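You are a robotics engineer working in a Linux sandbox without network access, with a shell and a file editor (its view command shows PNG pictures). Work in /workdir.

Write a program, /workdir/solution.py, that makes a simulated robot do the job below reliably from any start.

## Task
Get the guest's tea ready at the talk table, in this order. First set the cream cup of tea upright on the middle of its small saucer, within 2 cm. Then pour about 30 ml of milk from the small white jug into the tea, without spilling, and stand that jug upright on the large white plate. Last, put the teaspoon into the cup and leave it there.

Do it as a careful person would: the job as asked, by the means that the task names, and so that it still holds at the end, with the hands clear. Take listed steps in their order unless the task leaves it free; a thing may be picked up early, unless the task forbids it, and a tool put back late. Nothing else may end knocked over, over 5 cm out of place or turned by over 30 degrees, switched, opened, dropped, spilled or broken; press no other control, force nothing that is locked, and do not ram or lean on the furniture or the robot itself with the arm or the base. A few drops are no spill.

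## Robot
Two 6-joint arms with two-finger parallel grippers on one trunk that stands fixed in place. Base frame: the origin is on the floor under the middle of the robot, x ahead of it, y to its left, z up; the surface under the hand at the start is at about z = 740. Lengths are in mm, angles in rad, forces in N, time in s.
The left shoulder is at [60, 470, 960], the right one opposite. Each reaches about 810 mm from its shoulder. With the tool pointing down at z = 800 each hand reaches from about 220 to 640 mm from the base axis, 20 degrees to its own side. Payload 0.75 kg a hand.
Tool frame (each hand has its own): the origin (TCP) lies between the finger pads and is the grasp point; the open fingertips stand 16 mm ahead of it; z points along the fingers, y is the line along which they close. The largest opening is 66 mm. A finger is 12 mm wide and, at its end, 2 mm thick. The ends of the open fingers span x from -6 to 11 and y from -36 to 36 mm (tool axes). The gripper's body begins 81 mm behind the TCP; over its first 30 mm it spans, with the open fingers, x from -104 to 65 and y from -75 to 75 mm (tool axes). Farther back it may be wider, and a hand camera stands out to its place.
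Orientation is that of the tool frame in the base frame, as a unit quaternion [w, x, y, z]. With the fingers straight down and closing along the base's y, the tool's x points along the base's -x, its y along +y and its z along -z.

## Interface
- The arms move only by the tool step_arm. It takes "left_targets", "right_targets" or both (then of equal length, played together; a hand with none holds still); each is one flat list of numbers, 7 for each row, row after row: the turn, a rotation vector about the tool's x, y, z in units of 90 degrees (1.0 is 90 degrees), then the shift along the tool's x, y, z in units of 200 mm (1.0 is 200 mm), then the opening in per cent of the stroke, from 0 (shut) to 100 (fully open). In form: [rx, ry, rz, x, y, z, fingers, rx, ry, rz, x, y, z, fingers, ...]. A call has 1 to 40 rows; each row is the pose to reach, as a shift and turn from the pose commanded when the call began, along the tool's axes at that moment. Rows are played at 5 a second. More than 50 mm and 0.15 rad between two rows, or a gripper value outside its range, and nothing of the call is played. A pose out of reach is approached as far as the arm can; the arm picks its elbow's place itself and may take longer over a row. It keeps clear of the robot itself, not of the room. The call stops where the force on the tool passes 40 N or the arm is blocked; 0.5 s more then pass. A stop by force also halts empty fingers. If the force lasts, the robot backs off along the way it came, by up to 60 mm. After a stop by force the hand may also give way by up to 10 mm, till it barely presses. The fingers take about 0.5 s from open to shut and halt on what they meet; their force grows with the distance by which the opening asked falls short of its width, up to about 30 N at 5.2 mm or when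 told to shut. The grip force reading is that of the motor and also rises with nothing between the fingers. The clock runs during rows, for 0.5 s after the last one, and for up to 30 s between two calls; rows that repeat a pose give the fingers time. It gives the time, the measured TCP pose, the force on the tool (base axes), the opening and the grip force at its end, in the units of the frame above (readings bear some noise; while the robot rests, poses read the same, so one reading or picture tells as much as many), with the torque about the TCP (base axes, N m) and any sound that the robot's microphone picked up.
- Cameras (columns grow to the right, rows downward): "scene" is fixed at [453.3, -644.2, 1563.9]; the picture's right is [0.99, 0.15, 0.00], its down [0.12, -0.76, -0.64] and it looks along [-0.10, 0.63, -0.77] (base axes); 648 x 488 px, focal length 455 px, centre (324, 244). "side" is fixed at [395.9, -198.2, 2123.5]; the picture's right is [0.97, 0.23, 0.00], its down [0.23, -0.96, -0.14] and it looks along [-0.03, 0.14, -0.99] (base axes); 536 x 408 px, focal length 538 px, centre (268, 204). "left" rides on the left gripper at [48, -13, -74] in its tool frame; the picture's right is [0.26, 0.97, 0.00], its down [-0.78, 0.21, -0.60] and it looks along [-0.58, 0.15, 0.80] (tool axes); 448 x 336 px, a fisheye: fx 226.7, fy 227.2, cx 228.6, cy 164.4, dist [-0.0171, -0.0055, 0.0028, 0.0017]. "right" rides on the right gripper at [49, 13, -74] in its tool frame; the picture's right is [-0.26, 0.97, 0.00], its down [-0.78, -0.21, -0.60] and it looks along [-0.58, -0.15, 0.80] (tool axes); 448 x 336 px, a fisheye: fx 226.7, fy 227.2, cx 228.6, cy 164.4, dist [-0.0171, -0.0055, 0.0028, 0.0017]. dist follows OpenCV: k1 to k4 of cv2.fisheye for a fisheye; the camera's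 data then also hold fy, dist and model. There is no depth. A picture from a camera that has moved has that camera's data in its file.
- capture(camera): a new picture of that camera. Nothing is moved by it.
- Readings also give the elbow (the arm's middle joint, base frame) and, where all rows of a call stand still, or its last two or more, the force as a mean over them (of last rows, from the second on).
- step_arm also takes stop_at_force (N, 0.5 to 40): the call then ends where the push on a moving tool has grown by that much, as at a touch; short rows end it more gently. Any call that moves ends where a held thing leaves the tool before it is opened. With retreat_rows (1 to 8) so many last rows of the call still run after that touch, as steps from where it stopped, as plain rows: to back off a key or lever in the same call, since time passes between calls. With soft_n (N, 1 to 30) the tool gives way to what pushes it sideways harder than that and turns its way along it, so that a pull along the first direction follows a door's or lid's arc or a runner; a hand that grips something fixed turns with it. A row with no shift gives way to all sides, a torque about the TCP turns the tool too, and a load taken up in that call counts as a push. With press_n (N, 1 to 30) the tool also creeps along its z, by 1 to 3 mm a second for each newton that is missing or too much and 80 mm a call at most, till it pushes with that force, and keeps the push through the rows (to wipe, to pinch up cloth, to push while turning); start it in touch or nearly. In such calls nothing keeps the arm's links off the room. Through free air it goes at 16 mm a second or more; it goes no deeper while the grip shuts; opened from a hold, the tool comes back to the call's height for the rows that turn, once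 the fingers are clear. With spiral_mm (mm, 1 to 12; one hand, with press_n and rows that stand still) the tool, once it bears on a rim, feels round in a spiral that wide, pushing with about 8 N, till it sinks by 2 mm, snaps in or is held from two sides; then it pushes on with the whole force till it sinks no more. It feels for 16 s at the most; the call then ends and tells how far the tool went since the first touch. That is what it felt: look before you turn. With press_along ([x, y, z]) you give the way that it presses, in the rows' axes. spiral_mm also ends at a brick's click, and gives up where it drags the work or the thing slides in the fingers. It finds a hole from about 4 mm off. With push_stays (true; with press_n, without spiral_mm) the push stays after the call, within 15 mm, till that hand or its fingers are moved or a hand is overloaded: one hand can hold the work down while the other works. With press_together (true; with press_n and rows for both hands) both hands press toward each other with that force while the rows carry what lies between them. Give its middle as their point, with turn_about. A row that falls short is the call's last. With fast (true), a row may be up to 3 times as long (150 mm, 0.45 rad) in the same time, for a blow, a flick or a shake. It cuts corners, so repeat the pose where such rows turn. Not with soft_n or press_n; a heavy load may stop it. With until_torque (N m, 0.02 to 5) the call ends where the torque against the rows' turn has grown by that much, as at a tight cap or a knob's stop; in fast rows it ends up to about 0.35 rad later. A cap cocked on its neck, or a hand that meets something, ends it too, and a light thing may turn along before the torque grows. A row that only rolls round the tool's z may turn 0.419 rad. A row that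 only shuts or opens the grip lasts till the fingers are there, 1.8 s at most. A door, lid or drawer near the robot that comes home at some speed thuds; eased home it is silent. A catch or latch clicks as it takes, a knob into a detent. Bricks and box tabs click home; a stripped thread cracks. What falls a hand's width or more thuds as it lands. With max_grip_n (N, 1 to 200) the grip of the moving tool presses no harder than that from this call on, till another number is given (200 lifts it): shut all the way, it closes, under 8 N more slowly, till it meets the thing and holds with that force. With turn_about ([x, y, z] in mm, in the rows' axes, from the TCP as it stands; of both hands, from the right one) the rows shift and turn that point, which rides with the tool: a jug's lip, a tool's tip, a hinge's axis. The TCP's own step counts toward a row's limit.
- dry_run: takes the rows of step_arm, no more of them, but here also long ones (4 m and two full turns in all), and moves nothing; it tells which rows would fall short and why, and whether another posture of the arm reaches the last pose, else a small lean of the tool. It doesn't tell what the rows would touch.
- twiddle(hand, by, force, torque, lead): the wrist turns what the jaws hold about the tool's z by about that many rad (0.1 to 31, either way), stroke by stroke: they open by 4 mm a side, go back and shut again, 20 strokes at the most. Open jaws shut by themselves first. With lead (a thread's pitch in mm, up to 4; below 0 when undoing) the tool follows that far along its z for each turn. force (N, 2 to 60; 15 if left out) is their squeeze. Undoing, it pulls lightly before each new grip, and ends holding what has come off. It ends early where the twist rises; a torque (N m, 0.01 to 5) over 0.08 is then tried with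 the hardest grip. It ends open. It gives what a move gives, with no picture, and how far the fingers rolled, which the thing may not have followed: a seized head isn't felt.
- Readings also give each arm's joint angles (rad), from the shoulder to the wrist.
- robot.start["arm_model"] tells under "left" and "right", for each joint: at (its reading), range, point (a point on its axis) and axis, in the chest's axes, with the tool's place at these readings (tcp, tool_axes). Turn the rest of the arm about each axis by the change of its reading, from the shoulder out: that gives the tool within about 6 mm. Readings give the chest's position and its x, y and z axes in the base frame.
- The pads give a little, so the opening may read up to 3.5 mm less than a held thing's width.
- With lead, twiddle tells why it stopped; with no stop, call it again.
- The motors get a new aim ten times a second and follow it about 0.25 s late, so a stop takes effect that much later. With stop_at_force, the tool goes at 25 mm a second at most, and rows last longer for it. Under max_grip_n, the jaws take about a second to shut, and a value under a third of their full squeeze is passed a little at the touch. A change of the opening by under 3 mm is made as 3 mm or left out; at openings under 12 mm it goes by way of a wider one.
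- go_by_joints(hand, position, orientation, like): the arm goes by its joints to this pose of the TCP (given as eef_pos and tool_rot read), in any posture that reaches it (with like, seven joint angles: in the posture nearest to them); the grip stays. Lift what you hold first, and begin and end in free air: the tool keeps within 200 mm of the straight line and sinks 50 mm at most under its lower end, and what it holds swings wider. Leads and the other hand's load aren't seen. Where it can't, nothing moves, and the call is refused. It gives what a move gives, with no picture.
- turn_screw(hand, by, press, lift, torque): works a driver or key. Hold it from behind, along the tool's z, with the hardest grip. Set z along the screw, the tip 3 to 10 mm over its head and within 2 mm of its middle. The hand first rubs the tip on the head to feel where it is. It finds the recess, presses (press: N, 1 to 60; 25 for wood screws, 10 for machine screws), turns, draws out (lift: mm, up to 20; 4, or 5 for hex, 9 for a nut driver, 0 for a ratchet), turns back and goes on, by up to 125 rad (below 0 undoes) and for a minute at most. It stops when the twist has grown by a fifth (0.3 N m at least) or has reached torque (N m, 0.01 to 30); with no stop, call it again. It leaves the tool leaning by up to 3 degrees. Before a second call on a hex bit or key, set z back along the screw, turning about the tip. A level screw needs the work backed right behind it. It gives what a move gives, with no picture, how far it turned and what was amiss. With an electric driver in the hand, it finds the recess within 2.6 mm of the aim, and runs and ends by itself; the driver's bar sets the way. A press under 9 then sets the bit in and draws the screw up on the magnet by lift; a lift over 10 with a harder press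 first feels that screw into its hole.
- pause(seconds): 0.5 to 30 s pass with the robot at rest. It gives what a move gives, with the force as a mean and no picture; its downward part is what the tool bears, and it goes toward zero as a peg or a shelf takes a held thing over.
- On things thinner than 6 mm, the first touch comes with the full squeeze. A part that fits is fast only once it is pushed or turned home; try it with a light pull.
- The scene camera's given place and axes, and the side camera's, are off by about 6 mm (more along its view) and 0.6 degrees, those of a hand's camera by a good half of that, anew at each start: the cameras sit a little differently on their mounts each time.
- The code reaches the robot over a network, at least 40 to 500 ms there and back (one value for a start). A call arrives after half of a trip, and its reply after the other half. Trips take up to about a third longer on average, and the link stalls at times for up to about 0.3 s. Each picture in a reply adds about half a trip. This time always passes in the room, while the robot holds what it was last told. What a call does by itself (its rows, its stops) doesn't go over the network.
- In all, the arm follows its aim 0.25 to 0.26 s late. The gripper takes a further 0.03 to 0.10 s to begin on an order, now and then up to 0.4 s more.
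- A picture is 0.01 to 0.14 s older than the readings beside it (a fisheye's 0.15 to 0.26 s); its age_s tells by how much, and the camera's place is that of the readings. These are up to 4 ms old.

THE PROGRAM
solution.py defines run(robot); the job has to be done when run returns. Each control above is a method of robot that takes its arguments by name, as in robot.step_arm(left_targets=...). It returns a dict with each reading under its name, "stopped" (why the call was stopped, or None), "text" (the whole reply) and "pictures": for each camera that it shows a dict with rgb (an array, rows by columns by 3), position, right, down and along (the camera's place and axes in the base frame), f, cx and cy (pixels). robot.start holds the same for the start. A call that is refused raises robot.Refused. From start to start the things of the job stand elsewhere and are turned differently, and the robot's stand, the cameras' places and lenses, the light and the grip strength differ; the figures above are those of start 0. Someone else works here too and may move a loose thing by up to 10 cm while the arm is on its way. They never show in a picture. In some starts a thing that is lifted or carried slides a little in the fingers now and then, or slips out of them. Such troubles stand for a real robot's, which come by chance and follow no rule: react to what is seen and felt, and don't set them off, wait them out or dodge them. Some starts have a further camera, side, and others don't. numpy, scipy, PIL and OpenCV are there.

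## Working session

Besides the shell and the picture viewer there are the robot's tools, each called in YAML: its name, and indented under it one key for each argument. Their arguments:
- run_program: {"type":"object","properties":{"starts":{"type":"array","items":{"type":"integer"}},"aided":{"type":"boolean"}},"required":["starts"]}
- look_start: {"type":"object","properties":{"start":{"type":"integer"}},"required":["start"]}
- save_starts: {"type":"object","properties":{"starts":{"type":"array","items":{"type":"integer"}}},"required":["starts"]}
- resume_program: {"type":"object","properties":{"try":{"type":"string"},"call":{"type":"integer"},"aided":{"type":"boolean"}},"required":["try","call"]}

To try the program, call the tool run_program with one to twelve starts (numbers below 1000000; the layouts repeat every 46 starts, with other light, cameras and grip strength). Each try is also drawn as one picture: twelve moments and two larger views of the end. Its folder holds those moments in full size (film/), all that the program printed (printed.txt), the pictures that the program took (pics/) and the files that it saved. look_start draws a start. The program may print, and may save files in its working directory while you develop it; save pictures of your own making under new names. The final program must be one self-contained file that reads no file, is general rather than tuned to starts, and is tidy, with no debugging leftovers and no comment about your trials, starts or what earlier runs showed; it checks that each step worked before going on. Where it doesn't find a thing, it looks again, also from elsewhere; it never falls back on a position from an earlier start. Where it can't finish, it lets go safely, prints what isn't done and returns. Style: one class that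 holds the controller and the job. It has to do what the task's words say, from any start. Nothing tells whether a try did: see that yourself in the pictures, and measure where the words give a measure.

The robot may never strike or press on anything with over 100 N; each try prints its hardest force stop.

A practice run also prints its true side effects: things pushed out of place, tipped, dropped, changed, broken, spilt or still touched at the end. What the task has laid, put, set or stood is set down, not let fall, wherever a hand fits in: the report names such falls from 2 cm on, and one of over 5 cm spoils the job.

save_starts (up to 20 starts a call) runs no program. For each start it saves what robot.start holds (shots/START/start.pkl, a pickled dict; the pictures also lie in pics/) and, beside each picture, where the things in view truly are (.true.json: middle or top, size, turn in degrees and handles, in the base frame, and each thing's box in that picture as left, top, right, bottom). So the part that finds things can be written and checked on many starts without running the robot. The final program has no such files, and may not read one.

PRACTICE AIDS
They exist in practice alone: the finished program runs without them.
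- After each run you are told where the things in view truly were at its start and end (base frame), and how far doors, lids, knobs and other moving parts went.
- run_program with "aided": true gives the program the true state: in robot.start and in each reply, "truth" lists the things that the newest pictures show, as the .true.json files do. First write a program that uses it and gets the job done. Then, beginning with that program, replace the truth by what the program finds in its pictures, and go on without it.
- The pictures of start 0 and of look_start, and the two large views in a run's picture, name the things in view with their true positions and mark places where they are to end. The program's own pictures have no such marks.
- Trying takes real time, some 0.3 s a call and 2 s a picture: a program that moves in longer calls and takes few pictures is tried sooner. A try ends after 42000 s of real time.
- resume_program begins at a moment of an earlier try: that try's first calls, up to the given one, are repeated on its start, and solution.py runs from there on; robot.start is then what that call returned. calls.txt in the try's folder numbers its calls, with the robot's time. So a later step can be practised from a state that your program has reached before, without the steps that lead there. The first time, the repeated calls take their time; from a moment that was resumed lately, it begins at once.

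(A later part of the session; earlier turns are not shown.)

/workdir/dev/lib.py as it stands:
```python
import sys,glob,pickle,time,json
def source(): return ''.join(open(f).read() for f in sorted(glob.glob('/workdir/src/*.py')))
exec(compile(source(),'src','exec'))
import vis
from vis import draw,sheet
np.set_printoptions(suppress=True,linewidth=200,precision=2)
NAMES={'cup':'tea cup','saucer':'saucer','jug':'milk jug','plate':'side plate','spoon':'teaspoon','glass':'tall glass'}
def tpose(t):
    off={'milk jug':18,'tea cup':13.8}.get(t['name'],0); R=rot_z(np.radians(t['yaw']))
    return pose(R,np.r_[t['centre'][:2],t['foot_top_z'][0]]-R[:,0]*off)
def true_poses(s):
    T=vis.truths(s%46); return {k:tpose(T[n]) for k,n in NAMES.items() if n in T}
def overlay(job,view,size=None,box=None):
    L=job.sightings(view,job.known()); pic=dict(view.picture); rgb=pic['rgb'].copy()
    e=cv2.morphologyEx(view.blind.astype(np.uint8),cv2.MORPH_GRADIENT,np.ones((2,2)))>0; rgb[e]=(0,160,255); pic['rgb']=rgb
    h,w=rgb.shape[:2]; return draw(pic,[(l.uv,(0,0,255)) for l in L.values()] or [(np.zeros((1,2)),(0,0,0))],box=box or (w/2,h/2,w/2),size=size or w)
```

```bash
cd /workdir; cat src/e_estimate.py src/e_find.py
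```

```text
# ---------------------------------------------------------------- the controller and the job

class Hitch(Exception):
    """A step went wrong and may be tried again."""


class Unfinished(Exception):
    """The job cannot go on."""


def spread(turn, shift):
    """Standard deviations of a pose, from degrees and mm."""
    return np.r_[np.broadcast_to(turn, 3) * DEG, np.broadcast_to(shift, 3)]


JOINT_ERROR = np.array([1.5, 0.9, 0.8, 2.6, 1.6, 2.2]) * DEG
JOINT_PLAY = np.array([0.12, 0.12, 0.15, 0.2, 0.2, 0.25]) * DEG
REVERSAL_SCATTER = np.array([0.9, 2.5, 1.5, 0.5, 0.5, 0.3])
STANDING = spread([0.05, 0.05, 8], [8, 8, 0.2])
HELD_MATCH, MATCH, FOUND, SURE = 0.28, 0.38, 0.44, 0.65
SHOWN, NEAR, SPARE, RELAY_RISK = 0.3, 14.0, 0.04, 30
HANDLED = "cup", "jug"
MILK, ML_PER_MM, ML_PER_RAD, RIPPLE_ML = 30.0, 4.6, 4.5 / DEG, 5.0
WORK_AREA = (200, -440), (800, 330)
LOOKOUTS = np.array([[370, 60, TABLE], [400, -220, TABLE], [540, 120, TABLE], [580, -200, TABLE]])
FREE_SPOTS = np.stack(grid(np.arange(340, 581, 40), np.arange(-140, 141, 40), [TABLE]), 1)


class TeaService:
    def __init__(self, robot):
        self.robot, self.reading, self.random = robot, robot.start, np.random.default_rng(0)
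        self.shapes = dict(cup=cup_shape(TEA_LEVEL), saucer=dish_shape(64.8, 16.3, 0.35),
                           jug=jug_shape(), plate=dish_shape(98.0, 19.5, 1.3),
                           spoon=spoon_shape(), glass=glass_shape())
        self.fixed = [name for name in ("scene", "side") if name in robot.start["pictures"]]
        names = [*self.shapes, *(f"{name} camera" for name in [*self.fixed, *HANDS]),
                 *(f"{hand} {part}" for hand in HANDS for part in ("error", "play"))]
        self.slot = {name: slice(6 * i, 6 * i + 6) for i, name in enumerate(names)}
        self.cov = np.zeros((6 * len(names),) * 2)
        self.value, self.parent, self.arms, self.views = {}, {}, {}, {}
        self.tea_before, self.poured, self.setbacks = None, 0.0, 0
        self.empty = {name: [] for name in self.shapes}
        for name in self.fixed:
            self.assume(f"{name} camera", stated_pose(robot.start["pictures"][name]), spread(0.5, 5))
        for hand in HANDS:
            mount = inverse(self.read_pose(hand)) @ stated_pose(robot.start["pictures"][hand])
            self.assume(f"{hand} camera", mount, spread(0.28, 2.8), hand)
            self.assume(f"{hand} error", np.zeros(6), JOINT_ERROR)
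            self.assume(f"{hand} play", np.zeros(6), JOINT_PLAY)
            self.arms[hand] = Record(command=self.read_pose(hand), way=np.ones(6),
                                     lag=np.zeros((2, 6)), grip=100.0, load=0.0)

    # ------------------------------------------------------------ readings and the estimate

    def read_pose(self, hand):
        w, x, y, z = self.reading[f"{hand}_tool_rot"]
        return pose(Rotation.from_quat([x, y, z, w]).as_matrix(), self.reading[f"{hand}_eef_pos"])

    def read_joints(self, hand):
        return np.delete(self.reading[f"{hand}_joint angles"], 2)

    def width(self, hand):
        return self.reading[f"{hand}_grip_width"]

    def joint_error(self, hand):
        return self.value[f"{hand} error"] + self.value[f"{hand} play"]

    def joints(self, hand):
        return self.read_joints(hand) + self.joint_error(hand)

    def known(self):
        return [name for name in self.shapes if name in self.value]

    def held_by(self, hand):
        return [name for name in self.known() if self.parent[name] == hand]

    def holder(self, name):
        return self.parent.get(name)

    def assume(self, name, value, deviation, parent=None):
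        slot = self.slot[name]
        self.value[name], self.parent[name] = value, parent
        self.cov[slot] = self.cov[:, slot] = 0
        self.doubt(name, deviation)

    def doubt(self, name, deviation):
        self.cov[self.slot[name], self.slot[name]] += np.diag(deviation ** 2)

    def doubt_grip(self, name, turn, shift):
        """A held thing may have swung about the pads and slid between them."""
        lever = np.eye(6)
        lever[3:, :3] = np.cross(np.eye(3), self.value[name][:3, 3]).T
        lever = lever * spread([turn, 1.3 * turn, turn], [shift, 0.4 * shift, shift])
        self.cov[self.slot[name], self.slot[name]] += lever @ lever.T

    def belief(self):
        return dict(self.value), dict(self.parent), self.cov.copy()

    def believe(self, belief):
        self.value, self.parent, self.cov = dict(belief[0]), dict(belief[1]), belief[2].copy()

    @contextmanager
    def supposing(self, name, value=None, parent=None):
        """Try out a place for the thing; the estimate is as before afterwards."""
        belief = self.belief()
        if value is not None:
            self.assume(name, value, STANDING, parent)
        try:
            yield
        finally:
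            self.believe(belief)

    def fade_play(self, hand, travel):
        """What is known of the joints' play holds less, the farther each has turned."""
        slot, kept = self.slot[f"{hand} play"], np.exp(-(np.abs(travel) + norm(travel)) / 0.4)
        self.value[f"{hand} play"] = self.value[f"{hand} play"] * kept
        self.cov[slot] *= kept[:, None]
        self.cov[:, slot] *= kept
        self.doubt(f"{hand} play", JOINT_PLAY * np.sqrt(1 - kept ** 2))
        self.doubt(f"{hand} error", 0.03 * JOINT_ERROR * np.sqrt(np.abs(travel)))

    def locate(self, name):
        """Pose of a hand, camera or thing, and its motion about the origin per state error."""
        motion = np.zeros((6, len(self.cov)))
        if name is None:
            return np.eye(4), motion
        if name in HANDS:
            T, axes, points = arm_frames(name, self.joints(name))
            for part in ("error", "play"):
                motion[:, self.slot[f"{name} {part}"]] = np.c_[axes, np.cross(points, axes)].T
            return T, motion
        base, motion = self.locate(self.parent[name])
        T, R = base @ self.value[name], base[:3, :3]
        motion[:, self.slot[name]] = np.block([[R, 0 * R], [np.cross(T[:3, 3], R.T).T, R]])
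        return T, motion

    def where(self, name):
        return self.locate(name)[0]

    def correct(self, prior, change):
        for name, value in prior.items():
            step = change[self.slot[name]]
            self.value[name] = value + step if value.ndim == 1 else nudged(value, step)

    # ------------------------------------------------------------ seeing

    def view_of(self, camera, picture):
        """The picture prepared for matching, blind where the robot is in the way."""
        view = make_view(camera, picture)
        eye, blind = self.where(f"{camera} camera"), np.zeros(view.grey.shape, np.uint8)
        for hand in HANDS:
            parts = [apply(self.where(hand), part) for part in finger_parts(self.width(hand), 6)]
            if hand != camera:
                parts += arm_parts(hand, self.joints(hand))
            for part in parts:
                ahead = part[unit(part - eye[:3, 3]) @ eye[:3, 2] > 0.15]
                if len(ahead) > 2:
                    hull = cv2.convexHull(project(picture, eye, ahead).round().astype(np.int32))
                    cv2.fillConvexPoly(blind, hull, 1)
        view.blind = cv2.dilate(blind, np.ones((9, 9), np.uint8)) > 0
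        if "dist" in picture:
            v, u = np.indices(blind.shape)
            view.blind |= np.hypot(u - picture["cx"], v - picture["cy"]) > 1.03 * picture["f"]
        return view

    def visible_line(self, view, name, place, eye, spacing):
        """The part of a thing's outline that the view can show, and what share that is."""
        line = outline(self.shapes[name], place, view.picture, eye, spacing)
        seen = in_sight(view, line.uv) & (unit(line.points - eye[:3, 3]) @ eye[:3, 2] > 0.2)
        for other in {"cup", "jug", "glass"} & set(self.known()) - {name}:
            frame = inverse(self.where(other))
            seen &= ~behind(self.shapes[other], apply(frame, line.points),
                            apply(frame, eye[:3, 3]), 2)
        return part_of(line, seen), seen.mean() if seen.size else 0.0

    def shown(self, view, name, place):
        return self.visible_line(view, name, place, self.where(f"{view.name} camera"), 3.0)[1]

    def sightings(self, view, names, spacing=3.0):
        """Expected outlines in the view, each with its pixels' motion per state error."""
        eye, eye_motion = self.locate(f"{view.name} camera")
        lines = {}
        for name in names:
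            if name == "fingers":
                place, motion = self.locate(view.name)
                line = outline(finger_shape(self.width(view.name)), place, view.picture, eye)
                line = part_of(line, in_sight(view, line.uv))
            else:
                place, motion = self.locate(name)
                line = self.visible_line(view, name, place, eye, spacing)[0]
            if len(line.uv) * spacing > 24:
                slopes = pixel_slopes(view.picture, eye, line)
                line.motion = (np.concatenate([np.cross(line.points[:, None], slopes), slopes], -1)
                               @ (motion - eye_motion))
                lines[name] = line
        return lines

    def search(self, view, names, prior, root):
        """The state error, in standard deviations, that best lays the outlines on edges."""
        found, scatter = np.zeros(root.shape[1]), None
        for stage in range(9):
            lines = self.sightings(view, names, 5.0).values()
            if not lines:
                break
            uv, normal, polarity, motion = [np.concatenate([vars(line)[key] for line in lines])
                                            for key in ("uv", "normal", "polarity", "motion")]
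            weight = np.concatenate([np.full(len(line.uv), min(0.8, 25 / len(line.uv)))
                                     for line in lines])
            motion = motion @ root
            across = np.einsum("nc,nck->nk", normal, motion) / np.sqrt(len(uv))
            if scatter is None:
                _, size, ways = np.linalg.svd(across, full_matrices=False)
                scatter = 1.2 * ways[size > 0.2]
            blurred = np.linalg.norm(across @ scatter.T)
            if blurred < 0.5:
                break
            reach = min([5, 4, 3, 3, 2, 2, 1, 1, 1][stage], int(0.5 * blurred + 0.8))
            steps = self.random.standard_normal((2500, len(scatter))) @ scatter
            steps[0] = 0
            guesses = uv + (steps @ motion.reshape(-1, len(found)).T).reshape(len(steps), -1, 2)
            score = (edge_support(view, reach, guesses, normal, polarity) @ weight
                     - 0.25 * norm(found + steps) ** 2)
            best = steps[np.argsort(-score)[:40]]
            found = found + best[:5].mean(0)
            scatter = (best - best[:5].mean(0)) * np.sqrt(1.3 / len(best))
            self.correct(prior, root @ found)
        return found

    def fit(self, view, names, search=True):
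        """Update the estimate with these things' outlines; tells how well each one matched."""
        size, ways = np.linalg.eigh(self.cov)
        root = ways[:, size > 1e-12] * np.sqrt(size[size > 1e-12])
        prior = dict(self.value)
        found = self.search(view, names, prior, root) if search else np.zeros(root.shape[1])
        for reach, leniency in ((3.5, 0.65), (3, 0.8), (2.5, 1), (2, 1), (2, 1)):
            information, pull, match = np.eye(len(found)), np.zeros(len(found)), {}
            for name, line in self.sightings(view, names).items():
                offset, clear = nearest_edges(view, line.uv, line.normal, line.polarity, reach)
                weight = clear / (1 + (2 * offset / reach) ** 2) ** 2
                match[name] = weight.sum() / (len(weight) + 6)
                if match[name] > leniency * (HELD_MATCH if self.holder(name) else MATCH):
                    across = np.einsum("nc,nck->nk", line.normal, line.motion) @ root
                    weighted = across.T * weight * min(0.6, 50 / len(weight))
                    information += weighted @ across
                    pull += weighted @ (offset + across @ found)
            found = np.linalg.solve(information, pull)
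            self.correct(prior, root @ found)
        self.cov = root @ np.linalg.solve(information, root.T)
        return match

    def scan(self, view, name, corner, far_corner, step, yaws, z):
        """The spots of a grid, and the edge support of the thing at each yaw and spot."""
        eye, shape = self.where(f"{view.name} camera"), self.shapes[name]
        spots = np.stack(grid(*[np.arange(a, b, step) for a, b in zip(corner, far_corner)], [z]), 1)
        tile = np.clip(0.15 * (eye[2, 3] - z), 25, 100)
        tiles = np.unique(spots // tile, axis=0, return_inverse=True)[1].ravel()
        scores = np.zeros((len(yaws), len(spots)))
        for members in (tiles == i for i in range(tiles.max() + 1)):
            middle = spots[members].mean(0)
            distance = norm(middle - eye[:3, 3])
            if (middle - eye[:3, 3]) @ eye[:3, 2] < 0.35 * distance:
                continue
            reach = int(np.clip(round(0.6 * step * view.picture["f"] / distance), 1, 5))
            lines = [outline(shape, pose(rot_z(yaw), middle), view.picture, eye, 3.0 + reach)
                     for yaw in yaws]
            size = np.mean([len(line.uv) for line in lines]) + 10
            for i, line in enumerate(lines):
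                slopes = pixel_slopes(view.picture, eye, line).reshape(-1, 3)
                moved = ((spots[members] - middle) @ slopes.T).reshape(members.sum(), -1, 2)
                support = edge_support(view, reach, line.uv + moved, line.normal, line.polarity)
                scores[i, members] = support.sum(1) / size
        return spots, scores

    def match_at(self, view, name, place):
        line, share = self.visible_line(view, name, place, self.where(f"{view.name} camera"), 3.0)
        if len(line.uv) < 12 or share < SHOWN:
            return 0.0
        offset, clear = nearest_edges(view, line.uv, line.normal, line.polarity, 2.5)
        return (clear / (1 + (0.6 * offset) ** 2) ** 2).sum() / (len(clear) + 10)

    def candidates(self, view, name, corner, far_corner, z):
        """The likeliest places of the thing in that region, as (match, pose), best first."""
        turns = self.shapes[name].turns
        yaws = np.arange(0, 360, 15 if name == "spoon" else 90 if turns else 360) * DEG
        spots, scores = self.scan(view, name, corner, far_corner, 5, yaws, z)
        for other in set(self.known()) - {name}:
            if self.parent[other] is None and abs(self.where(other)[2, 3] - z) < 3:
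                apart = 0.8 * (max(self.shapes[name].radii) + max(self.shapes[other].radii))
                scores[:, norm(spots - self.where(other)[:3, 3]) < apart] = 0
        found = []
        while len(found) < 4 and scores.max() > 0.05:
            yaw, spot = yaws[scores.max(1).argmax()], spots[scores.max(0).argmax()]
            scores[:, norm(spots - spot) < 30] = 0
            for half, step, swings in ((9, 3, np.arange(0, 360, 10)), (3, 1, np.arange(-8, 9, 2))):
                tried = yaw + (swings if turns else swings[:1]) * DEG
                near, score = self.scan(view, name, spot[:2] - half, spot[:2] + half + 1, step, tried, z)
                yaw, spot = tried[score.max(1).argmax()], near[score.max(0).argmax()]
            place = pose(rot_z(yaw), spot)
            found.append((self.match_at(view, name, place), place))
        return sorted(found, key=lambda item: -item[0])

    def track_held(self, view, name):
        """Follow a held thing that has sagged or slid in the fingers."""
        def trial(turn):
            with self.supposing(name):
                self.doubt_grip(name, turn, 0.4 * turn)
                return self.fit(view, [name]).get(name, 0.0), self.value[name]

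        self.doubt_grip(name, 1, 0.5)
        match, grip = max(map(trial, (5, 10, 10, 15, 15, 20)), key=lambda result: result[0])
        if match > max(trial(0)[0] + 0.04, HELD_MATCH):
            self.assume(name, grip, spread(1.5, 1.5), self.holder(name))

    def look(self, camera, after=0.5):
        """Update the estimate with a picture, unless nothing has moved since that camera's last."""
        if camera not in self.views:
            self.reading = self.robot.pause(seconds=after)
            view = self.view_of(camera, self.robot.capture(camera=camera)["pictures"][camera])
            for name in self.held_by(camera):
                self.track_held(view, name)
            view.match = self.fit(view, self.known())
            self.views[camera] = view
        return self.views[camera]

    # ------------------------------------------------------------ finding

    def moved(self, name, place):
        """How far the thing is from place, a rad of turn counting as 40 mm where it shows."""
        twist = twist_between(place, self.where(name))
        return norm(np.r_[twist[3:5], 40 * twist[2] * self.shapes[name].turns])

    def aim_handle(self, views, name):
        """Turn the cup or jug to where the views show its handle, if that is clearly elsewhere."""
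        place, turns = self.where(name), np.arange(-180, 180, 3) * DEG
        spot, yaws = place[:2, 3], heading(place[:3, 0]) + turns
        proof = sum(self.scan(view, name, spot, spot + 1, 2, yaws, place[2, 3])[1][:, 0]
                    for view in views)
        if proof.max() > proof[np.abs(turns) < 10 * DEG].max() + 0.035 / len(views) ** 2:
            self.value[name] = place @ pose(rot_z(turns[proof.argmax()]))
            self.doubt(name, spread([0, 0, 5], 0))

    def find_in(self, views, name, region, z=TABLE):
        """Search the region, and take a place that fits clearly better than the estimate."""
        def score(place, handicap):
            with self.supposing(name, place):
                matches = [self.fit(view, [name]).get(name, 0.0) for view in views]
                return 0.7 * max(matches) + 0.3 * sum(matches) - handicap, matches, self.belief()

        def trial(place):
            handicap = 0.03 + 0.1 * sum(norm(place[:2, 3] - spot) < 25 for spot in self.empty[name])
            if before is not None and norm((place - before)[:2, 3]) > NEAR:
                handicap += 0.1
            elif before is not None and name in HANDLED:
                place = pose(before[:3, :3], place[:3, 3])
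            return score(place, handicap)

        before = self.value.get(name)
        stayed = 0.0 if before is None else score(None, 0)[0]
        results = [trial(place) for view in views
                   for match, place in self.candidates(view, name, *region, z)
                   if match > 0.25 and (before is None or self.moved(name, place) > 4)]
        results = [result for result in results if result[0] > stayed and max(result[1]) > FOUND]
        if results:
            _, matches, belief = max(results, key=lambda result: result[0])
            self.believe(belief)
            for view, match in zip(views, matches):
                view.match[name] = match
        if name in HANDLED and name in self.value and len(views) > 1:
            self.aim_handle(views, name)
        return bool(results)

    def confirm(self, name, *cameras):
        """Whether a camera shows the thing in its place. A new place takes a second camera."""
        for camera in cameras:
            view, place = self.look(camera), self.where(name)
            if self.shown(view, name, place) > SHOWN:
                if view.match.get(name, 0) < SURE:
                    self.find_in([view], name, (place[:2, 3] - 125, place[:2, 3] + 125), place[2, 3])
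                if view.match.get(name, 0) > MATCH:
                    if name in HANDLED:
                        self.aim_handle([view], name)
                    if self.moved(name, place) < NEAR:
                        return True
        return False

    def look_around(self):
        """Catch up with whatever has been moved on the table."""
        for name in self.known():
            if name != "glass" and not self.holder(name):
                self.confirm(name, *self.fixed)

    def forget(self, name):
        self.empty[name].append(self.value.pop(name)[:2, 3])

    def seek(self, name, *cameras):
        """Make sure of where a thing stands, if need be with a free hand's camera."""
        if name not in self.value:
            self.find_in([self.look(camera) for camera in self.fixed], name, WORK_AREA)
        elif self.confirm(name, *cameras, *self.fixed):
            return
        free = [hand for hand in HANDS if not self.held_by(hand)]
        for turn, lookout in enumerate([*LOOKOUTS, *LOOKOUTS]):
            place = self.where(name) if name in self.value else pose(p=lookout)
            hands = sorted(free, key=lambda hand: norm(place[:3, 3] - shoulder(hand)))
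            elevation = (45, 65, 55)[turn % 3] * DEG
            hand = next((hand for hand in hands if self.vantage(hand, place[:3, 3], elevation)), None)
            if not hand:
                continue
            seen = name in self.value and self.confirm(name, hand)
            if not seen and name in self.value and self.moved(name, place) < NEAR:
                self.forget(name)
            if name not in self.value:
                self.find_in([self.look(camera) for camera in (hand, *self.fixed)], name, WORK_AREA)
            self.park(hand)
            if seen:
                return
        raise Unfinished(f"the {name} was not found")

    def survey(self):
        """Find the things in the first pictures, then look again with the arms out of the way."""
        pictures = self.robot.start["pictures"]
        for hand in HANDS:
            self.fit(make_view(hand, pictures[hand]), ["fingers"])
        views = [self.view_of(camera, pictures[camera]) for camera in [*self.fixed, *HANDS]]
        for name in ("plate", "cup", "saucer", "jug"):
            self.find_in(views[:1], name, WORK_AREA)
        for view in views:
            self.fit(view, self.known())
        for name in ("glass", "spoon", "plate", "cup", "saucer", "jug"):
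            self.find_in(views, name, WORK_AREA)
        for hand in HANDS:
            self.park(hand)
        for name in self.shapes:
            if self.look(self.fixed[0]).match.get(name, 0) < FOUND:
                self.find_in([self.look(camera) for camera in self.fixed], name, WORK_AREA)
        for name in self.shapes:
            if name not in self.value and name != "glass":
                self.seek(name)
```

```bash
cd /workdir; cat src/f_motion.py; cat src/c_shapes.py; cat dev/harness.py
```

```text
    # ------------------------------------------------------------ moving

    def cloud(self, hand, path):
        """Points on the arm, its fingers and its load at each posture."""
        front = [apply(self.value[name], skin(self.shapes[name])) for name in self.held_by(hand)]
        front += finger_parts(6 if front else self.width(hand), 14)
        parts = arm_parts(hand, path) + [apply(tool_pose(hand, path), np.vstack(front))]
        return np.concatenate(parts, -2)

    def clearance(self, hand, path, width=None, touching=()):
        """Least gap around the arm and its load at each posture.

        The load, or else the fingers, may meet the things named in touching, and the table.
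        """
        T, held = tool_pose(hand, path), self.held_by(hand)
        parts = [np.concatenate(arm_parts(hand, path), -2),
                 apply(T, np.vstack(finger_parts(width or self.width(hand), 14)))]
        parts += [apply(T @ self.value[name], skin(self.shapes[name])) for name in held]
        gap = gap_to_room(np.concatenate(parts[:1] if touching else parts, -2)).min(-1)
        for name in set(self.known()) - set(held):
            points = np.concatenate(parts[:-1] if name in touching else parts, -2)
            place, wary = self.where(name), 12 if name == "glass" else 0
            near = norm(points - place[:3, 3]).min(-1) < 220
            gap[near] = np.minimum(gap[near],
                                   gap_to(self.shapes[name], place, points[near]).min(-1) - wary)
        return gap

    def send(self, hand, commands):
        """Play the commanded poses."""
        arm = self.arms[hand]
        for part in np.split(commands, range(40, len(commands), 40)):
            steps = inverse(arm.command) @ part
            rows = np.c_[rot_vector(steps[:, :3, :3]) / (90 * DEG), steps[:, :3, 3] / 200,
                         np.full(len(steps), arm.grip)]
            before = self.read_joints(hand)
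            self.views.clear()
            try:
                self.reading = self.robot.step_arm(**{f"{hand}_targets": rows.ravel().tolist()})
            except self.robot.Refused as refusal:
                raise Hitch(f"the {hand} arm refused a move: {refusal}") from refusal
            self.fade_play(hand, self.read_joints(hand) - before)
            arm.command = part[-1]
            if self.reading["stopped"]:
                arm.command = self.read_pose(hand)
                raise Hitch(f"the {hand} arm stopped: {self.reading['stopped']}")

    def drive(self, hand, postures, learn=True):
        """Run through true postures, five a second, leading each joint by its known lag."""
        arm, at = self.arms[hand], self.read_joints(hand)
        commands, moved = [solve_arm(hand, arm.command)], np.zeros(6, bool)
        for goal in postures - self.joint_error(hand):
            step = goal - at
            moves = np.abs(step) > 0.0012
            arm.way = np.where(moves, np.sign(step), arm.way)
            at, moved = np.where(moves, goal, at), moved | moves
            if stretched(goal, arm.load) and arm.way[1] * arm.way[2] < 0:
                idle = 1 if 2 * abs(step[1]) < abs(step[2]) else 2
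                arm.way[idle], moved[idle] = -0.5 * np.sign(arm.way[idle]), True
            shares = np.array([1 - arm.way, 1 + arm.way]) / 2
            lag = (shares * (joint_lags(goal, arm.load) + arm.lag)).sum(0)
            command = np.where(moved, goal - lag, commands[-1])
            count = int(stride(hand, np.array([commands[-1], command]))[0] / 40) + 1
            commands += list(np.linspace(commands[-1], command, count + 1)[1:])
        self.send(hand, tool_pose(hand, np.array(commands[1:] + 3 * commands[-1:])))
        if learn:
            missed = (shares == 1) * moved * (self.read_joints(hand) - goal)
            arm.lag = np.clip(arm.lag + 0.8 * missed, -1.2 * DEG, 1.2 * DEG)

    def settle(self, hand, T, within):
        """Take out the remaining error, sparing joints that would have to turn back."""
        weight = spread(1 / DEG ** 2, 1)
        for _ in range(4):
            here, axes, points = arm_frames(hand, self.joints(hand))
            miss = twist_between(here, T) * weight
            if norm(miss) < within:
                break
            effect = (np.c_[axes, np.cross(axes, here[:3, 3] - points)] * weight).T
            options = []
            for used in np.stack(grid(*[[0, 1]] * 6), 1):
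                part = effect * used
                step = np.linalg.solve(part.T @ part + 400 * np.eye(6), part.T @ miss)
                scatter = np.where(step * self.arms[hand].way < 0, REVERSAL_SCATTER, 0.25) * used
                options.append((norm(miss - effect @ step) ** 2 + scatter @ scatter, step))
            step = min(options, key=lambda option: option[0])[1]
            if not step.any():
                break
            for leg in stairs(hand, self.joints(hand) + [0 * step, step], self.arms[hand].load):
                self.drive(hand, leg[1:])

    def follow(self, hand, path, pace=35, within=3.0):
        """Follow a joint path at up to pace mm a row; within None ends it against something."""
        if path_margin(path) < min(-0.1, joint_margin(self.joints(hand)) - 0.02):
            raise Hitch(f"the way is out of the {hand} arm's reach")
        for leg in stairs(hand, path, self.arms[hand].load):
            run = np.r_[0, np.cumsum(stride(hand, leg) + 1e-6)]
            rows = int(1.57 * run[-1] / pace) + 2
            calls = rows // 34 + 1
            for call in range(calls):
                along = (call + eased(-(-rows // calls))[1:]) * run[-1] / calls
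                self.drive(hand, resampled(leg, run, along), learn=within is not None)
        if within is not None:
            self.settle(hand, tool_pose(hand, path[-1]), within)

    def straight(self, hand, T, **options):
        self.follow(hand, solve_arm(hand, blend(self.where(hand), T)), **options)

    def route(self, hand, goal):
        """A joint path to the goal posture whose gap to everything widens away from both ends."""
        def gaps(path):
            apart = other.query(self.cloud(hand, path)[:, ::2], distance_upper_bound=80)[0]
            return np.minimum(self.clearance(hand, path), apart.min(1) - 25)

        def exits(q):
            """Clear ways out of a posture: up, or first round and away from the other arm."""
            for swing, rise in zip(*grid([0, 0.3], [0, 50, 100, 160, 230])):
                turned = q - swing * np.eye(6)[0]
                path = np.vstack([np.linspace(q, turned, 6 if swing else 0), rising(hand, turned, rise)])
                gap = gaps(path)
                if gap.min() >= min(12, gap[0] - 2):
                    yield Record(path=path, gap=gap, length=rise + 500 * swing)

        other = cKDTree(self.cloud(other_than(hand), self.joints(other_than(hand))))
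        best, least = None, np.inf
        for out, back in sorted(product(exits(self.joints(hand)), exits(goal)),
                                key=lambda ends: ends[0].length + ends[1].length):
            middle = np.linspace(out.path[-1], back.path[-1], 30)
            path = np.vstack([out.path, middle, back.path[::-1]])
            gap = np.r_[out.gap, gaps(middle), back.gap[::-1]]
            run = np.r_[0, np.cumsum(norm(np.diff(tool_pose(hand, path)[:, :3, 3], axis=0)))]
            wanted = np.minimum(gap[0] + 0.4 * run, gap[-1] + 0.4 * (run[-1] - run)) - 3
            short = np.maximum(np.minimum(wanted, 40) - gap, 0).max()
            if short < least and gap.min() >= min(12, gap[0] - 2, gap[-1] - 2):
                best, least = path, short - 2
            if least < 0:
                break
        return best

    def travel(self, hand, T, **options):
        path = self.route(hand, solve_arm(hand, T))
        if path is None:
            raise Hitch(f"the {hand} arm has no free way")
        self.follow(hand, path, **options)

    def carry_route(self, name, start, goal):
        """A clear joint path for a held thing from pose to pose; its risk grows with its height."""
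        hand, grasp, load = self.holder(name), inverse(self.value[name]), GRASPS[name].mass
        ends = solve_arm(hand, np.array([start, goal]) @ grasp)
        needed = min(12, self.clearance(hand, ends, 12).min() - 2)
        share = np.linspace(0, 1, 31)
        hump = np.minimum(1, 6 * np.minimum(share, 1 - share))[:, None]
        bow = np.outer(np.sin(np.pi * share), level(heading((goal - start)[:3, 3]) + np.pi / 2))
        detours = sorted(zip(*grid([0, 8, 20, 55, 95, 135], [0, -40, 40, -90, 90, -150, 150])),
                         key=lambda detour: 5 * detour[0] + abs(detour[1]))
        turn = heading((goal @ inverse(start))[:3, 0])
        for spin in (turn, turn - np.copysign(2 * np.pi, turn)):
            direct = blend(start, pose(rot_z(-spin) @ goal[:3, :3], goal[:3, 3]), len(share))
            direct[:, :3, :3] = rot_z(spin * share) @ direct[:, :3, :3]
            for rise, aside in detours:
                path = solve_arm(hand, shifted(direct, rise * hump * UP + aside * bow) @ grasp)
                if (joint_margin(path, load).min() >= min(0.04, joint_margin(ends, load).min()) - 0.02
                        and np.abs(np.diff(path, axis=0)).max() < 0.5
                        and self.clearance(hand, path, 12).min() >= needed):
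                    return Record(path=path, risk=max(rise - 20, 0))
        return None

    def set_grip(self, hand, width):
        arm = self.arms[hand]
        arm.grip = float(np.clip(width / 0.66, 0, 100))
        self.send(hand, np.array([arm.command] * 3))

    def withdraw(self, hand):
        """Draw the empty fingers up from whatever they are at, and open them."""
        if self.width(hand) < 55:
            self.follow(hand, rising(hand, self.joints(hand), 55), pace=9, within=10)
            self.set_grip(hand, 66)

    def park(self, hand):
        self.withdraw(hand)
        if norm(twist_between(self.where(hand), parked(hand))) > 60:
            self.travel(hand, parked(hand), within=25)


# ---------------------------------------------------------------- the things
# Each stands on z = 0 about its z axis. Handles point along x; the spoon's bowl does too.

def thing(heights, radii, pieces, shows=None, knobs=(), turns=False):
    return Record(heights=heights, radii=radii, pieces=np.vstack(pieces), shows=shows,
                  knobs=np.reshape(knobs, (-1, 4)), turns=turns)


def knobs_along(centres, radius):
    return np.c_[centres, np.full(len(centres), radius)]


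def through_mouth(points, eye, slack):
    """Which points inside the cup the eye sees over its rim."""
    at_rim = points + (CUP_RIM[1] - points[:, 2:]) / (eye[2] - points[:, 2:]) * (eye - points)
    return (norm(at_rim[:, :2]) < CUP_RIM[0] - slack) & (eye[2] > CUP_RIM[1])


def cup_shape(tea_level=None):
    def shows(shape, points, normals, pieces, eye):
        foot_top = (pieces[:, 2] < 15) & (pieces[:, 9] < 0) & (normals[:, 2] > -0.1)
        return np.where(pieces[:, 9] > 0, through_mouth(points, eye, 3),
                        ~behind(shape, points, eye, -1) & ~foot_top)

    heights, radii = [0, 5, 13, 22, 36, 54, 71], [29, 33, 41.0, 42.3, 42.1, 42.7, 44.3]
    handle = loop([40.1, 52.7, 64, 67.3, 58.1, 40.2], [16.4, 23.6, 34.6, 53.2, 64.4, 61])[9:-9]
    pieces = [turned_wall(heights[2:], radii[2:], 15, 69), band(handle, 4.0),
              band(circle(*CUP_RIM), 1.6, polarity=(0, -1)),
              band(circle(31.7, 13.4), 9.1, (1,), (-1,))]
    if tea_level:
        pieces.append(band(circle(TEA_RADIUS, tea_level), 0, (1,), (1,)))
    return thing(heights, radii, pieces, shows, knobs_along(handle[::8], 6), turns=True)


def jug_shape():
    def shows(shape, points, normals, pieces, eye):
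        under_spout = (pieces[:, 6] > 15) & (points[:, 2] > 76) & (points[:, 0] < -18)
        return ~behind(shape, points, eye, -1) & ~under_spout

    heights = [0, 8, 20, 32, 44, 56, 68, 80, 90, 98]
    radii = [27.2, 30.5, 34.1, 37.0, 36.3, 33.6, 31.3, 29.0, 29.6, 30.5]
    around = np.linspace(-np.pi, np.pi, 200, endpoint=False)
    rim = circle(29.5 + 7.5 * np.exp(-np.abs(around / 0.35) ** 1.8), 99.8)
    handle = loop([33.2, 55.8, 70.3, 64.5, 48.5, 27.7], [33.4, 37.5, 62, 80.1, 87.5, 82.1])[6:-9]
    pieces = [turned_wall(heights, radii, 4, 95), band(rim, 1.2, polarity=(0, -1)),
              band(handle, 5.2)]
    knobs = np.vstack([knobs_along(handle[::6], 6), [-30, 0, 96, 8]])
    return thing(heights, radii, pieces, shows, knobs, turns=True)


def dish_shape(radius, height, lip):
    return thing([0, height + 2], [0.6 * radius, radius + lip],
                 [band(circle(radius, height, 320), lip, (1,), (-1,))])


def glass_shape():
    heights, radii = [0, 150], [33, 37.5]
    return thing(heights, radii, [turned_wall(heights, radii, 5, 145),
                                  band(circle(36.3, 149), 1.0, polarity=(1, 1))])


def spoon_shape():
    a = np.linspace(-155, 155, 70) * DEG
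    bowl = np.c_[47.1 + 21.3 * np.cos(a), 12.9 * np.sin(a) * (1 - 0.11 * np.cos(a)), 9.6 + 0 * a]
    x = np.linspace(-65, 17, 50)
    width, z = PchipInterpolator([-66, -50, -25, 0, 18], [
        [3.5, 2.2], [3.4, 1.6], [2.35, 6.3], [1.2, 11.0], [0.9, 13.5]])(x).T
    a = np.linspace(105, 255, 9) * DEG
    end = np.c_[4 * np.cos(a) - 64, 3.5 * np.sin(a), 2.2 + 0 * a]
    edges = bowl, np.c_[x, width, z][::-1], end, np.c_[x, -width, z]
    knobs = np.vstack([knobs_along(np.c_[x, 0 * x, z][::7], 5), [38, 0, 5, 12], [56, 0, 5, 12]])
    return thing([0, 1], [0, 0], [band(edge, 0.8, (1,), (1,)) for edge in edges],
                 knobs=knobs, turns=True)


def skin(shape):
    """Points that cover the thing's outside."""
    rings = [circle(radius, z, 14) for z, radius in zip(shape.heights, shape.radii) if radius]
    corners = np.vstack([np.eye(3), -np.eye(3)])
    return np.vstack(rings + [knob[:3] + knob[3] * corners for knob in shape.knobs])


def gap_to(shape, place, points):
    """Distance of each point from the thing, taken as solid."""
    local = apply(inverse(place), points)
    z = local[..., 2]
    side = norm(local[..., :2]) - np.interp(z, shape.heights, shape.radii)
    end = np.maximum(z - shape.heights[-1], -z)
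    gap = np.hypot(np.maximum(side, 0), np.maximum(end, 0)) + np.minimum(np.maximum(side, end), 0)
    near = gap < 90
    for *centre, radius in shape.knobs:
        gap[near] = np.minimum(gap[near], norm(local[near] - centre) - radius)
    return gap


CUP_RIM = 42.6, 72.4
TEA_RADIUS = 39.7
TEA_LEVEL = 44.0
LIP = np.array([-38.0, 0.0, 100.0])
SPOON_TIP = np.array([68.4, 0.0, 8.0])


import pickle, time, traceback
np.set_printoptions(suppress=True,linewidth=200,precision=1)
NAMES={'cup':'tea cup','saucer':'saucer','jug':'milk jug','plate':'side plate','spoon':'teaspoon','glass':'tall glass'}
LOGF=open('trace.txt','w')
class Tap:
    def __init__(s,robot): s.robot=robot; s.start=robot.start; s.Refused=robot.Refused; s.log=[dict(call='start',args={},r=robot.start)]; s.truth={}; s.note(robot.start)
    def note(s,r):
        for t in r.get('truth') or []: s.truth[t['name']]=t
    def say(s,*a): print(len(s.log)-1,*a,file=LOGF,flush=True)
    def __getattr__(s,n):
        def call(**kw):
            r=getattr(s.robot,n)(**kw); s.log.append(dict(call=n,args=kw,r=r)); s.note(r)
            if r.get('stopped'): s.say('STOP',r['stopped'])
            if 'out of reach' in r.get('text',''): s.say('REACH')
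            for l in r.get('text','').split('\n'):
                if 'sound' in l or 'heard' in l: s.say('SOUND',l[:120])
            return r
        return call
    def save(s): pickle.dump(s.log,open('log.pkl','wb'))
def keep(job,view,tag=''):
    L=job.sightings(view,job.known()); job.robot.log[-1].update(tag=tag,lines={k:l.uv for k,l in L.items()},eye=job.where(view.name+' camera'),poses={k:job.where(k) for k in job.known()+list(HANDS)})
class Dev(TeaService):
    focus='cup'
    def say(s,*a): s.robot.say(*a)
    def tr(s,k):
        t=s.robot.truth.get(NAMES[k])
        if k not in s.value: return ''
        T=s.where(k); c=apply(T,{'cup':[13.8,0,36.5],'jug':[18,0,50],'spoon':[0,0,7]}.get(k,[0,0,10]))
        return f"{k} {c} y{heading(T[:3,0])/DEG:.0f} t{tilt_of(T)/DEG:.1f}"+(f" | d{c-t['centre']} y{t['yaw']:.0f} t{t['tilt']}" if t else '')
    def look(s,cam,after=0.5):
        if cam in s.views: return s.views[cam]
        b=s.belief(); tag=sys._getframe(1).f_code.co_name
        if tag=='<listcomp>' or tag=='<genexpr>': tag=sys._getframe(2).f_code.co_name
        v=super().look(cam,after); keep(s,v,tag); s.robot.log[-1].update(belief=b,match=dict(v.match))
        s.say(cam,tag,' '.join(f'{k[:3]}{x*100:.0f}' for k,x in v.match.items()),'|',s.tr(s.focus),f'w{s.width(cam)}' if cam in HANDS else ''); return v
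    def find_in(s,views,k,*a):
        r=super().find_in(views,k,*a)
        if r: s.say('FOUND',[v.name for v in views],[round(float(v.match[k]),2) for v in views],s.tr(k))
        return r
    def forget(s,k): s.say('FORGET',s.tr(k)); super().forget(k)
    def vantage(s,*a): r=super().vantage(*a); s.say('VANTAGE',a,r); return r
    def relay(s,k,g): s.say('RELAY',k); return super().relay(k,g)
    def carry(s,k,w): s.say('CARRY',k,w.steps[0,:3,3],f'risk{w.risk:.0f}'); return super().carry(k,w)
    def pick(s,k,p):
        s.focus=k; z=p.grasp[:3,2]; s.say('PICK',k,p.hand,f"sector{heading(apply(p.grasp,PAD))/DEG:.0f} az{heading(z)/DEG:.0f} pitch{np.arcsin(-z[2])/DEG:.0f} xz{p.grasp[2,0]:.1f} risk{p.risk:.0f}"); return super().pick(k,p)
    def tea_level(s,v,eye):
        s.robot.log[-1]['tea_eye']=eye; r=super().tea_level(v,eye); s.say(f"TEA {r:.2f} ml{(r-(s.tea_before or r))*ML_PER_MM:.1f} tilt{pour_tilt(s.where('jug'))/DEG:.1f} far{norm(eye[:3,3]-80*UP):.0f} el{np.arcsin(unit(eye[:3,3]-80*UP)[2])/DEG:.0f} t{s.reading['time_s']}"); return r
    def attempt(s,step):
        def f():
            try: return step()
            except Hitch as e: s.say('HITCH',e); print('HITCH',len(s.robot.log),e); raise
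        return super().attempt(f)
import sys
def run(robot):
    tap=Tap(robot); j=Dev(tap); t=time.time()
    try: globals().get('experiment',Dev.run)(j); print(f'poured {j.poured:.1f} real {time.time()-t:.0f}s cpu {time.process_time():.0f}s')
    except Exception: print(traceback.format_exc()[-700:])
    finally: tap.save()
```

```bash
cd /workdir; export OMP_NUM_THREADS=1; cat dev/g1.py; python dev/g1.py 019_start7 019_start4 014_start12 013_start0 2>&1 | head -120; ls runs
```

```text
from lib import *
for run in sys.argv[1:]:
  for d in sorted(glob.glob('/workdir/runs/'+run+'*')):
    try: L=pickle.load(open(d+'/log.pkl','rb'))
    except FileNotFoundError: continue
    last=None; out=[]; print(d[14:])
    for i,e in enumerate(L):
        if 'time_s' in e['r'] and 'left_grip_width' in e['r']: r=e['r']
        if 'belief' not in e: continue
        for n,h in e['belief'][1].items():
            if n in GRASPS and h and e['args']['camera']==h:
                G=inverse(e['poses'][n])@e['poses'][h]; p=apply(G,PAD)
                if (n,h)!=last or i-li>45 or norm(p-p0)>25 and n!='spoon':
                    if out: print('  ',' '.join(out))
                    G0=inverse(e['belief'][0][n]); p0=apply(G0,PAD); out=[f"{n} {h[0]} pitch{np.arcsin(-G0[2,2])/DEG:.0f}:"]; last=(n,h)
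                li=i; out.append(f"[{r['time_s']:.0f}s d{({'cup':72.4,'jug':100,'spoon':p0[2]}[n]-p[2]):.0f} s{norm(p-p0):.0f} a{norm(rot_vector(G0[:3,:3].T@G[:3,:3]))/DEG:.0f} w{r[h+'_grip_width']}]")
    if out: print('  ',' '.join(out))
019_start7
   cup l pitch69: [75s d2 s20 a14 w3.1]
   cup r pitch49: [156s d14 s2 a6 w6.5] [177s d14 s1 a7 w6.5] [184s d14 s1 a7 w6.5] [188s d15 s1 a7 w6.5] [193s d15 s1 a7 w6.3] [198s d15 s1 a7 w6.3]
019_start4
   cup l pitch50: [80s d13 s4 a8 w5.4] [129s d13 s5 a11 w4.3] [138s d13 s4 a11 w4.3] [143s d13 s4 a11 w4.3]
   cup r pitch50: [217s d15 s4 a3 w6.1] [230s d18 s2 a8 w6.1] [238s d19 s2 a8 w6.1] [243s d19 s3 a8 w6.1] [248s d19 s3 a8 w6.1] [253s d19 s3 a8 w6.1]
   jug r pitch71: [347s d19 s1 a6 w5.0] [382s d19 s1 a6 w5.0] [388s d19 s1 a6 w5.0] [392s d19 s1 a7 w5.0]
   jug r pitch59: [473s d19 s2 a6 w5.4] [492s d19 s2 a6 w5.4] [510s d19 s2 a6 w5.4] [617s d16 s4 a7 w4.7] [637s d16 s4 a7 w4.7] [643s d15 s4 a7 w4.7] [648s d15 s4 a7 w4.7]
   spoon l pitch90: [712s d0 s1 a1 w6.8] [743s d0 s1 a1 w6.8]
014_start12
   cup l pitch60: [63s d17 s2 a3 w5.4] [95s d17 s1 a4 w5.4] [128s d18 s1 a5 w5.4] [133s d18 s1 a4 w5.3]
   jug r pitch60: [204s d19 s1 a2 w5.5] [221s d20 s1 a2 w5.5] [229s d20 s1 a2 w5.5] [234s d20 s1 a2 w5.5]
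   jug l pitch49: [299s d17 s2 a7 w5.8] [325s d17 s2 a6 w5.8] [345s d17 s2 a6 w5.8] [429s d17 s2 a6 w5.8] [451s d17 s1 a7 w5.6] [460s d17 s1 a7 w5.6] [465s d17 s1 a7 w5.6]
   spoon l pitch90: [529s d-5 s7 a2 w6.5] [561s d2 s2 a1 w6.5]
013_start0
   cup l pitch60: [66s d22 s3 a2 w4.2] [81s d22 s3 a2 w4.2] [84s d22 s3 a2 w4.2] [92s d22 s2 a5 w4.2] [97s d22 s2 a5 w4.2]
   jug r pitch80: [139s d22 s2 a15 w3.8] [152s d22 s2 a15 w3.9] [166s d22 s2 a15 w3.8] [213s d22 s2 a16 w3.8] [227s d22 s3 a15 w3.9] [229s d22 s3 a15 w3.9] [235s d21 s3 a15 w3.8] [240s d22 s3 a15 w3.6]
003_start0
004_start0
005_start1
005_start20
005_start5
006_start1
007_start0
008_start0
009_start32
010_start0
011_start0
012_start14
012_start29
013_start0
013_start3
014_start12
014_start4
015_start12
016_start12
017_start4
017_start7
018_start4
019_start4
019_start7
```

```bash
cd /workdir; cat runs/019_start7/trace.txt | cut -c1-200 | head -90
```

```text
0 FOUND ['scene'] [0.81] plate [ 386.  -256.8  750. ] y-9 t0.0 | d[-1.   4.2 -0. ] y103 t0
0 FOUND ['scene'] [0.79] cup [493.  137.8 776.5] y-91 t0.0 | d[ 2.   2.8 -0.5] y-90 t0
0 FOUND ['scene'] [0.67] saucer [611.4 -57.9 750. ] y-1 t0.0 | d[ 0.4  2.1 -1. ] y114 t0
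0 FOUND ['scene'] [0.8] jug [ 600.7 -238.9  790. ] y172 t0.0 | d[-1.3  3.1 -0. ] y172 t0
0 FOUND ['scene', 'side', 'left', 'right'] [0.76, 0.74, 0.0, 0.39] glass [ 745.6 -136.7  750.1] y-6 t0.0
0 FOUND ['scene', 'side', 'left', 'right'] [0.59, 0.0, 0.51, 0.84] spoon [335.6 -22.9 747. ] y-86 t0.0 | d[-0.4  1.1 -0. ] y-86 t0
4 scene survey cup83 sau65 jug80 pla86 spo58 gla76 | cup [491.9 135.9 776.5] y-91 t0.0 | d[ 0.9  0.9 -0.5] y-90 t0 
4 RELAY cup
4 PICK cup left sector105 az20 pitch70 xz0.3 risk17
8 left confirm cup64 spo71 | cup [492.4 135.1 776.5] y-90 t0.0 | d[ 1.4  0.1 -0.5] y-90 t0 w66.0
13 left confirm cup61 spo73 | cup [492.5 134.9 776.5] y-90 t0.0 | d[ 1.5 -0.1 -0.5] y-90 t0 w30.0
18 left pick cup60 spo59 | cup [492.5 134.9 776.5] y-90 t0.0 | d[ 1.5 -0.1 -0.5] y-90 t0 w30.0
23 left check_hold cup55 spo73 | cup [501.6 138.7 780.6] y-94 t13.8 | d[ 1.6 -0.3  0.6] y-93 t14 w3.1
25 scene confirm cup58 sau65 jug80 pla86 spo59 gla77 | cup [501.5 138.8 781.4] y-94 t13.9 | d[ 1.5 -0.2  0.4] y-93 t14 
25 RELAY cup
25 CARRY cup [460.  60. 770.] risk17
28 STOP stopped in row 23 (left hand): the held thing left the tool; the commanded pose is now the measured one
28 HITCH the left arm stopped: stopped in row 23 (left hand): the held thing left the tool; the commanded pose is now the measured one
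34 scene confirm cup83 sau65 jug80 pla86 spo58 gla77 | cup [338.1 133.5 778.7] y126 t0.4 | d[3.1 1.5 1.7] y126 t0 
34 PICK cup right sector41 az-40 pitch50 xz0.6 risk19
38 right confirm cup66 spo49 | cup [337.1 132.3 776.6] y126 t0.3 | d[ 2.1  0.3 -0.4] y126 t0 w66.0
43 right confirm cup63 | cup [337.2 132.4 776.8] y126 t0.2 | d[ 2.2  0.4 -0.2] y126 t0 w30.0
50 right pick cup63 | cup [337.1 132.2 776.8] y126 t0.1 | d[ 2.1  0.2 -0.2] y126 t0 w30.0
55 right check_hold cup57 | cup [333.6 131.1 797.6] y122 t4.9 | d[ 2.6  0.1 -2.4] y122 t7 w6.5
57 scene confirm cup70 sau64 jug80 pla87 spo57 gla76 | cup [333.5 131.6 798.9] y122 t5.6 | d[ 2.5  0.6 -1.1] y122 t7 
57 RELAY cup
57 CARRY cup [612.3 -59.6 771. ] risk36
64 right check_hold cup58 jug38 spo76 gla36 | cup [605.9 -45.4 806.3] y105 t0.7 | d[ 0.9 -1.4  1.3] y106 t2 w6.5
66 scene confirm cup72 sau59 jug80 pla79 spo59 gla77 | cup [605.7 -44.7 806.1] y105 t1.0 | d[ 0.7 -0.7  1.1] y105 t2 
69 right check_hold cup61 sau13 jug45 spo79 gla33 | cup [609.  -47.9 789.7] y105 t0.3 | d[ 1.  -0.9  1.7] y105 t1 w6.5
72 right check_hold cup60 sau7 jug20 spo79 gla19 | cup [609.  -45.4 784.2] y105 t1.0 | d[ 1.  -0.4  2.2] y105 t1 w6.5
75 right check_hold cup50 sau15 jug22 spo80 gla25 | cup [611.  -44.7 784.7] y105 t0.3 | d[ 1.  -1.7  1.7] y105 t3 w6.3
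78 right check_hold cup50 sau13 jug18 spo81 gla32 | cup [612.6 -43.5 785.5] y105 t1.1 | d[ 1.6 -1.5  1.5] y106 t5 w6.3
83 right set_down cup61 sau16 jug18 pla16 gla44 | cup [612.6 -41.3 781.8] y109 t0.0 | d[ 0.6 -1.3 -0.2] y110 t0 w66.0
87 scene confirm cup76 sau49 jug80 pla86 spo59 gla77 | cup [612.4 -41.1 781.6] y109 t0.2 | d[ 0.4 -1.1 -0.4] y110 t0 
87 RELAY jug
87 HITCH no hand can take the jug to the cup
87 RELAY jug
87 HITCH no hand can take the jug to the cup
87 RELAY jug
87 HITCH no hand can take the jug to the cup
87 RELAY jug
87 HITCH no hand can take the jug to the cup
87 RELAY jug
87 HITCH no hand can take the jug to the cup
```

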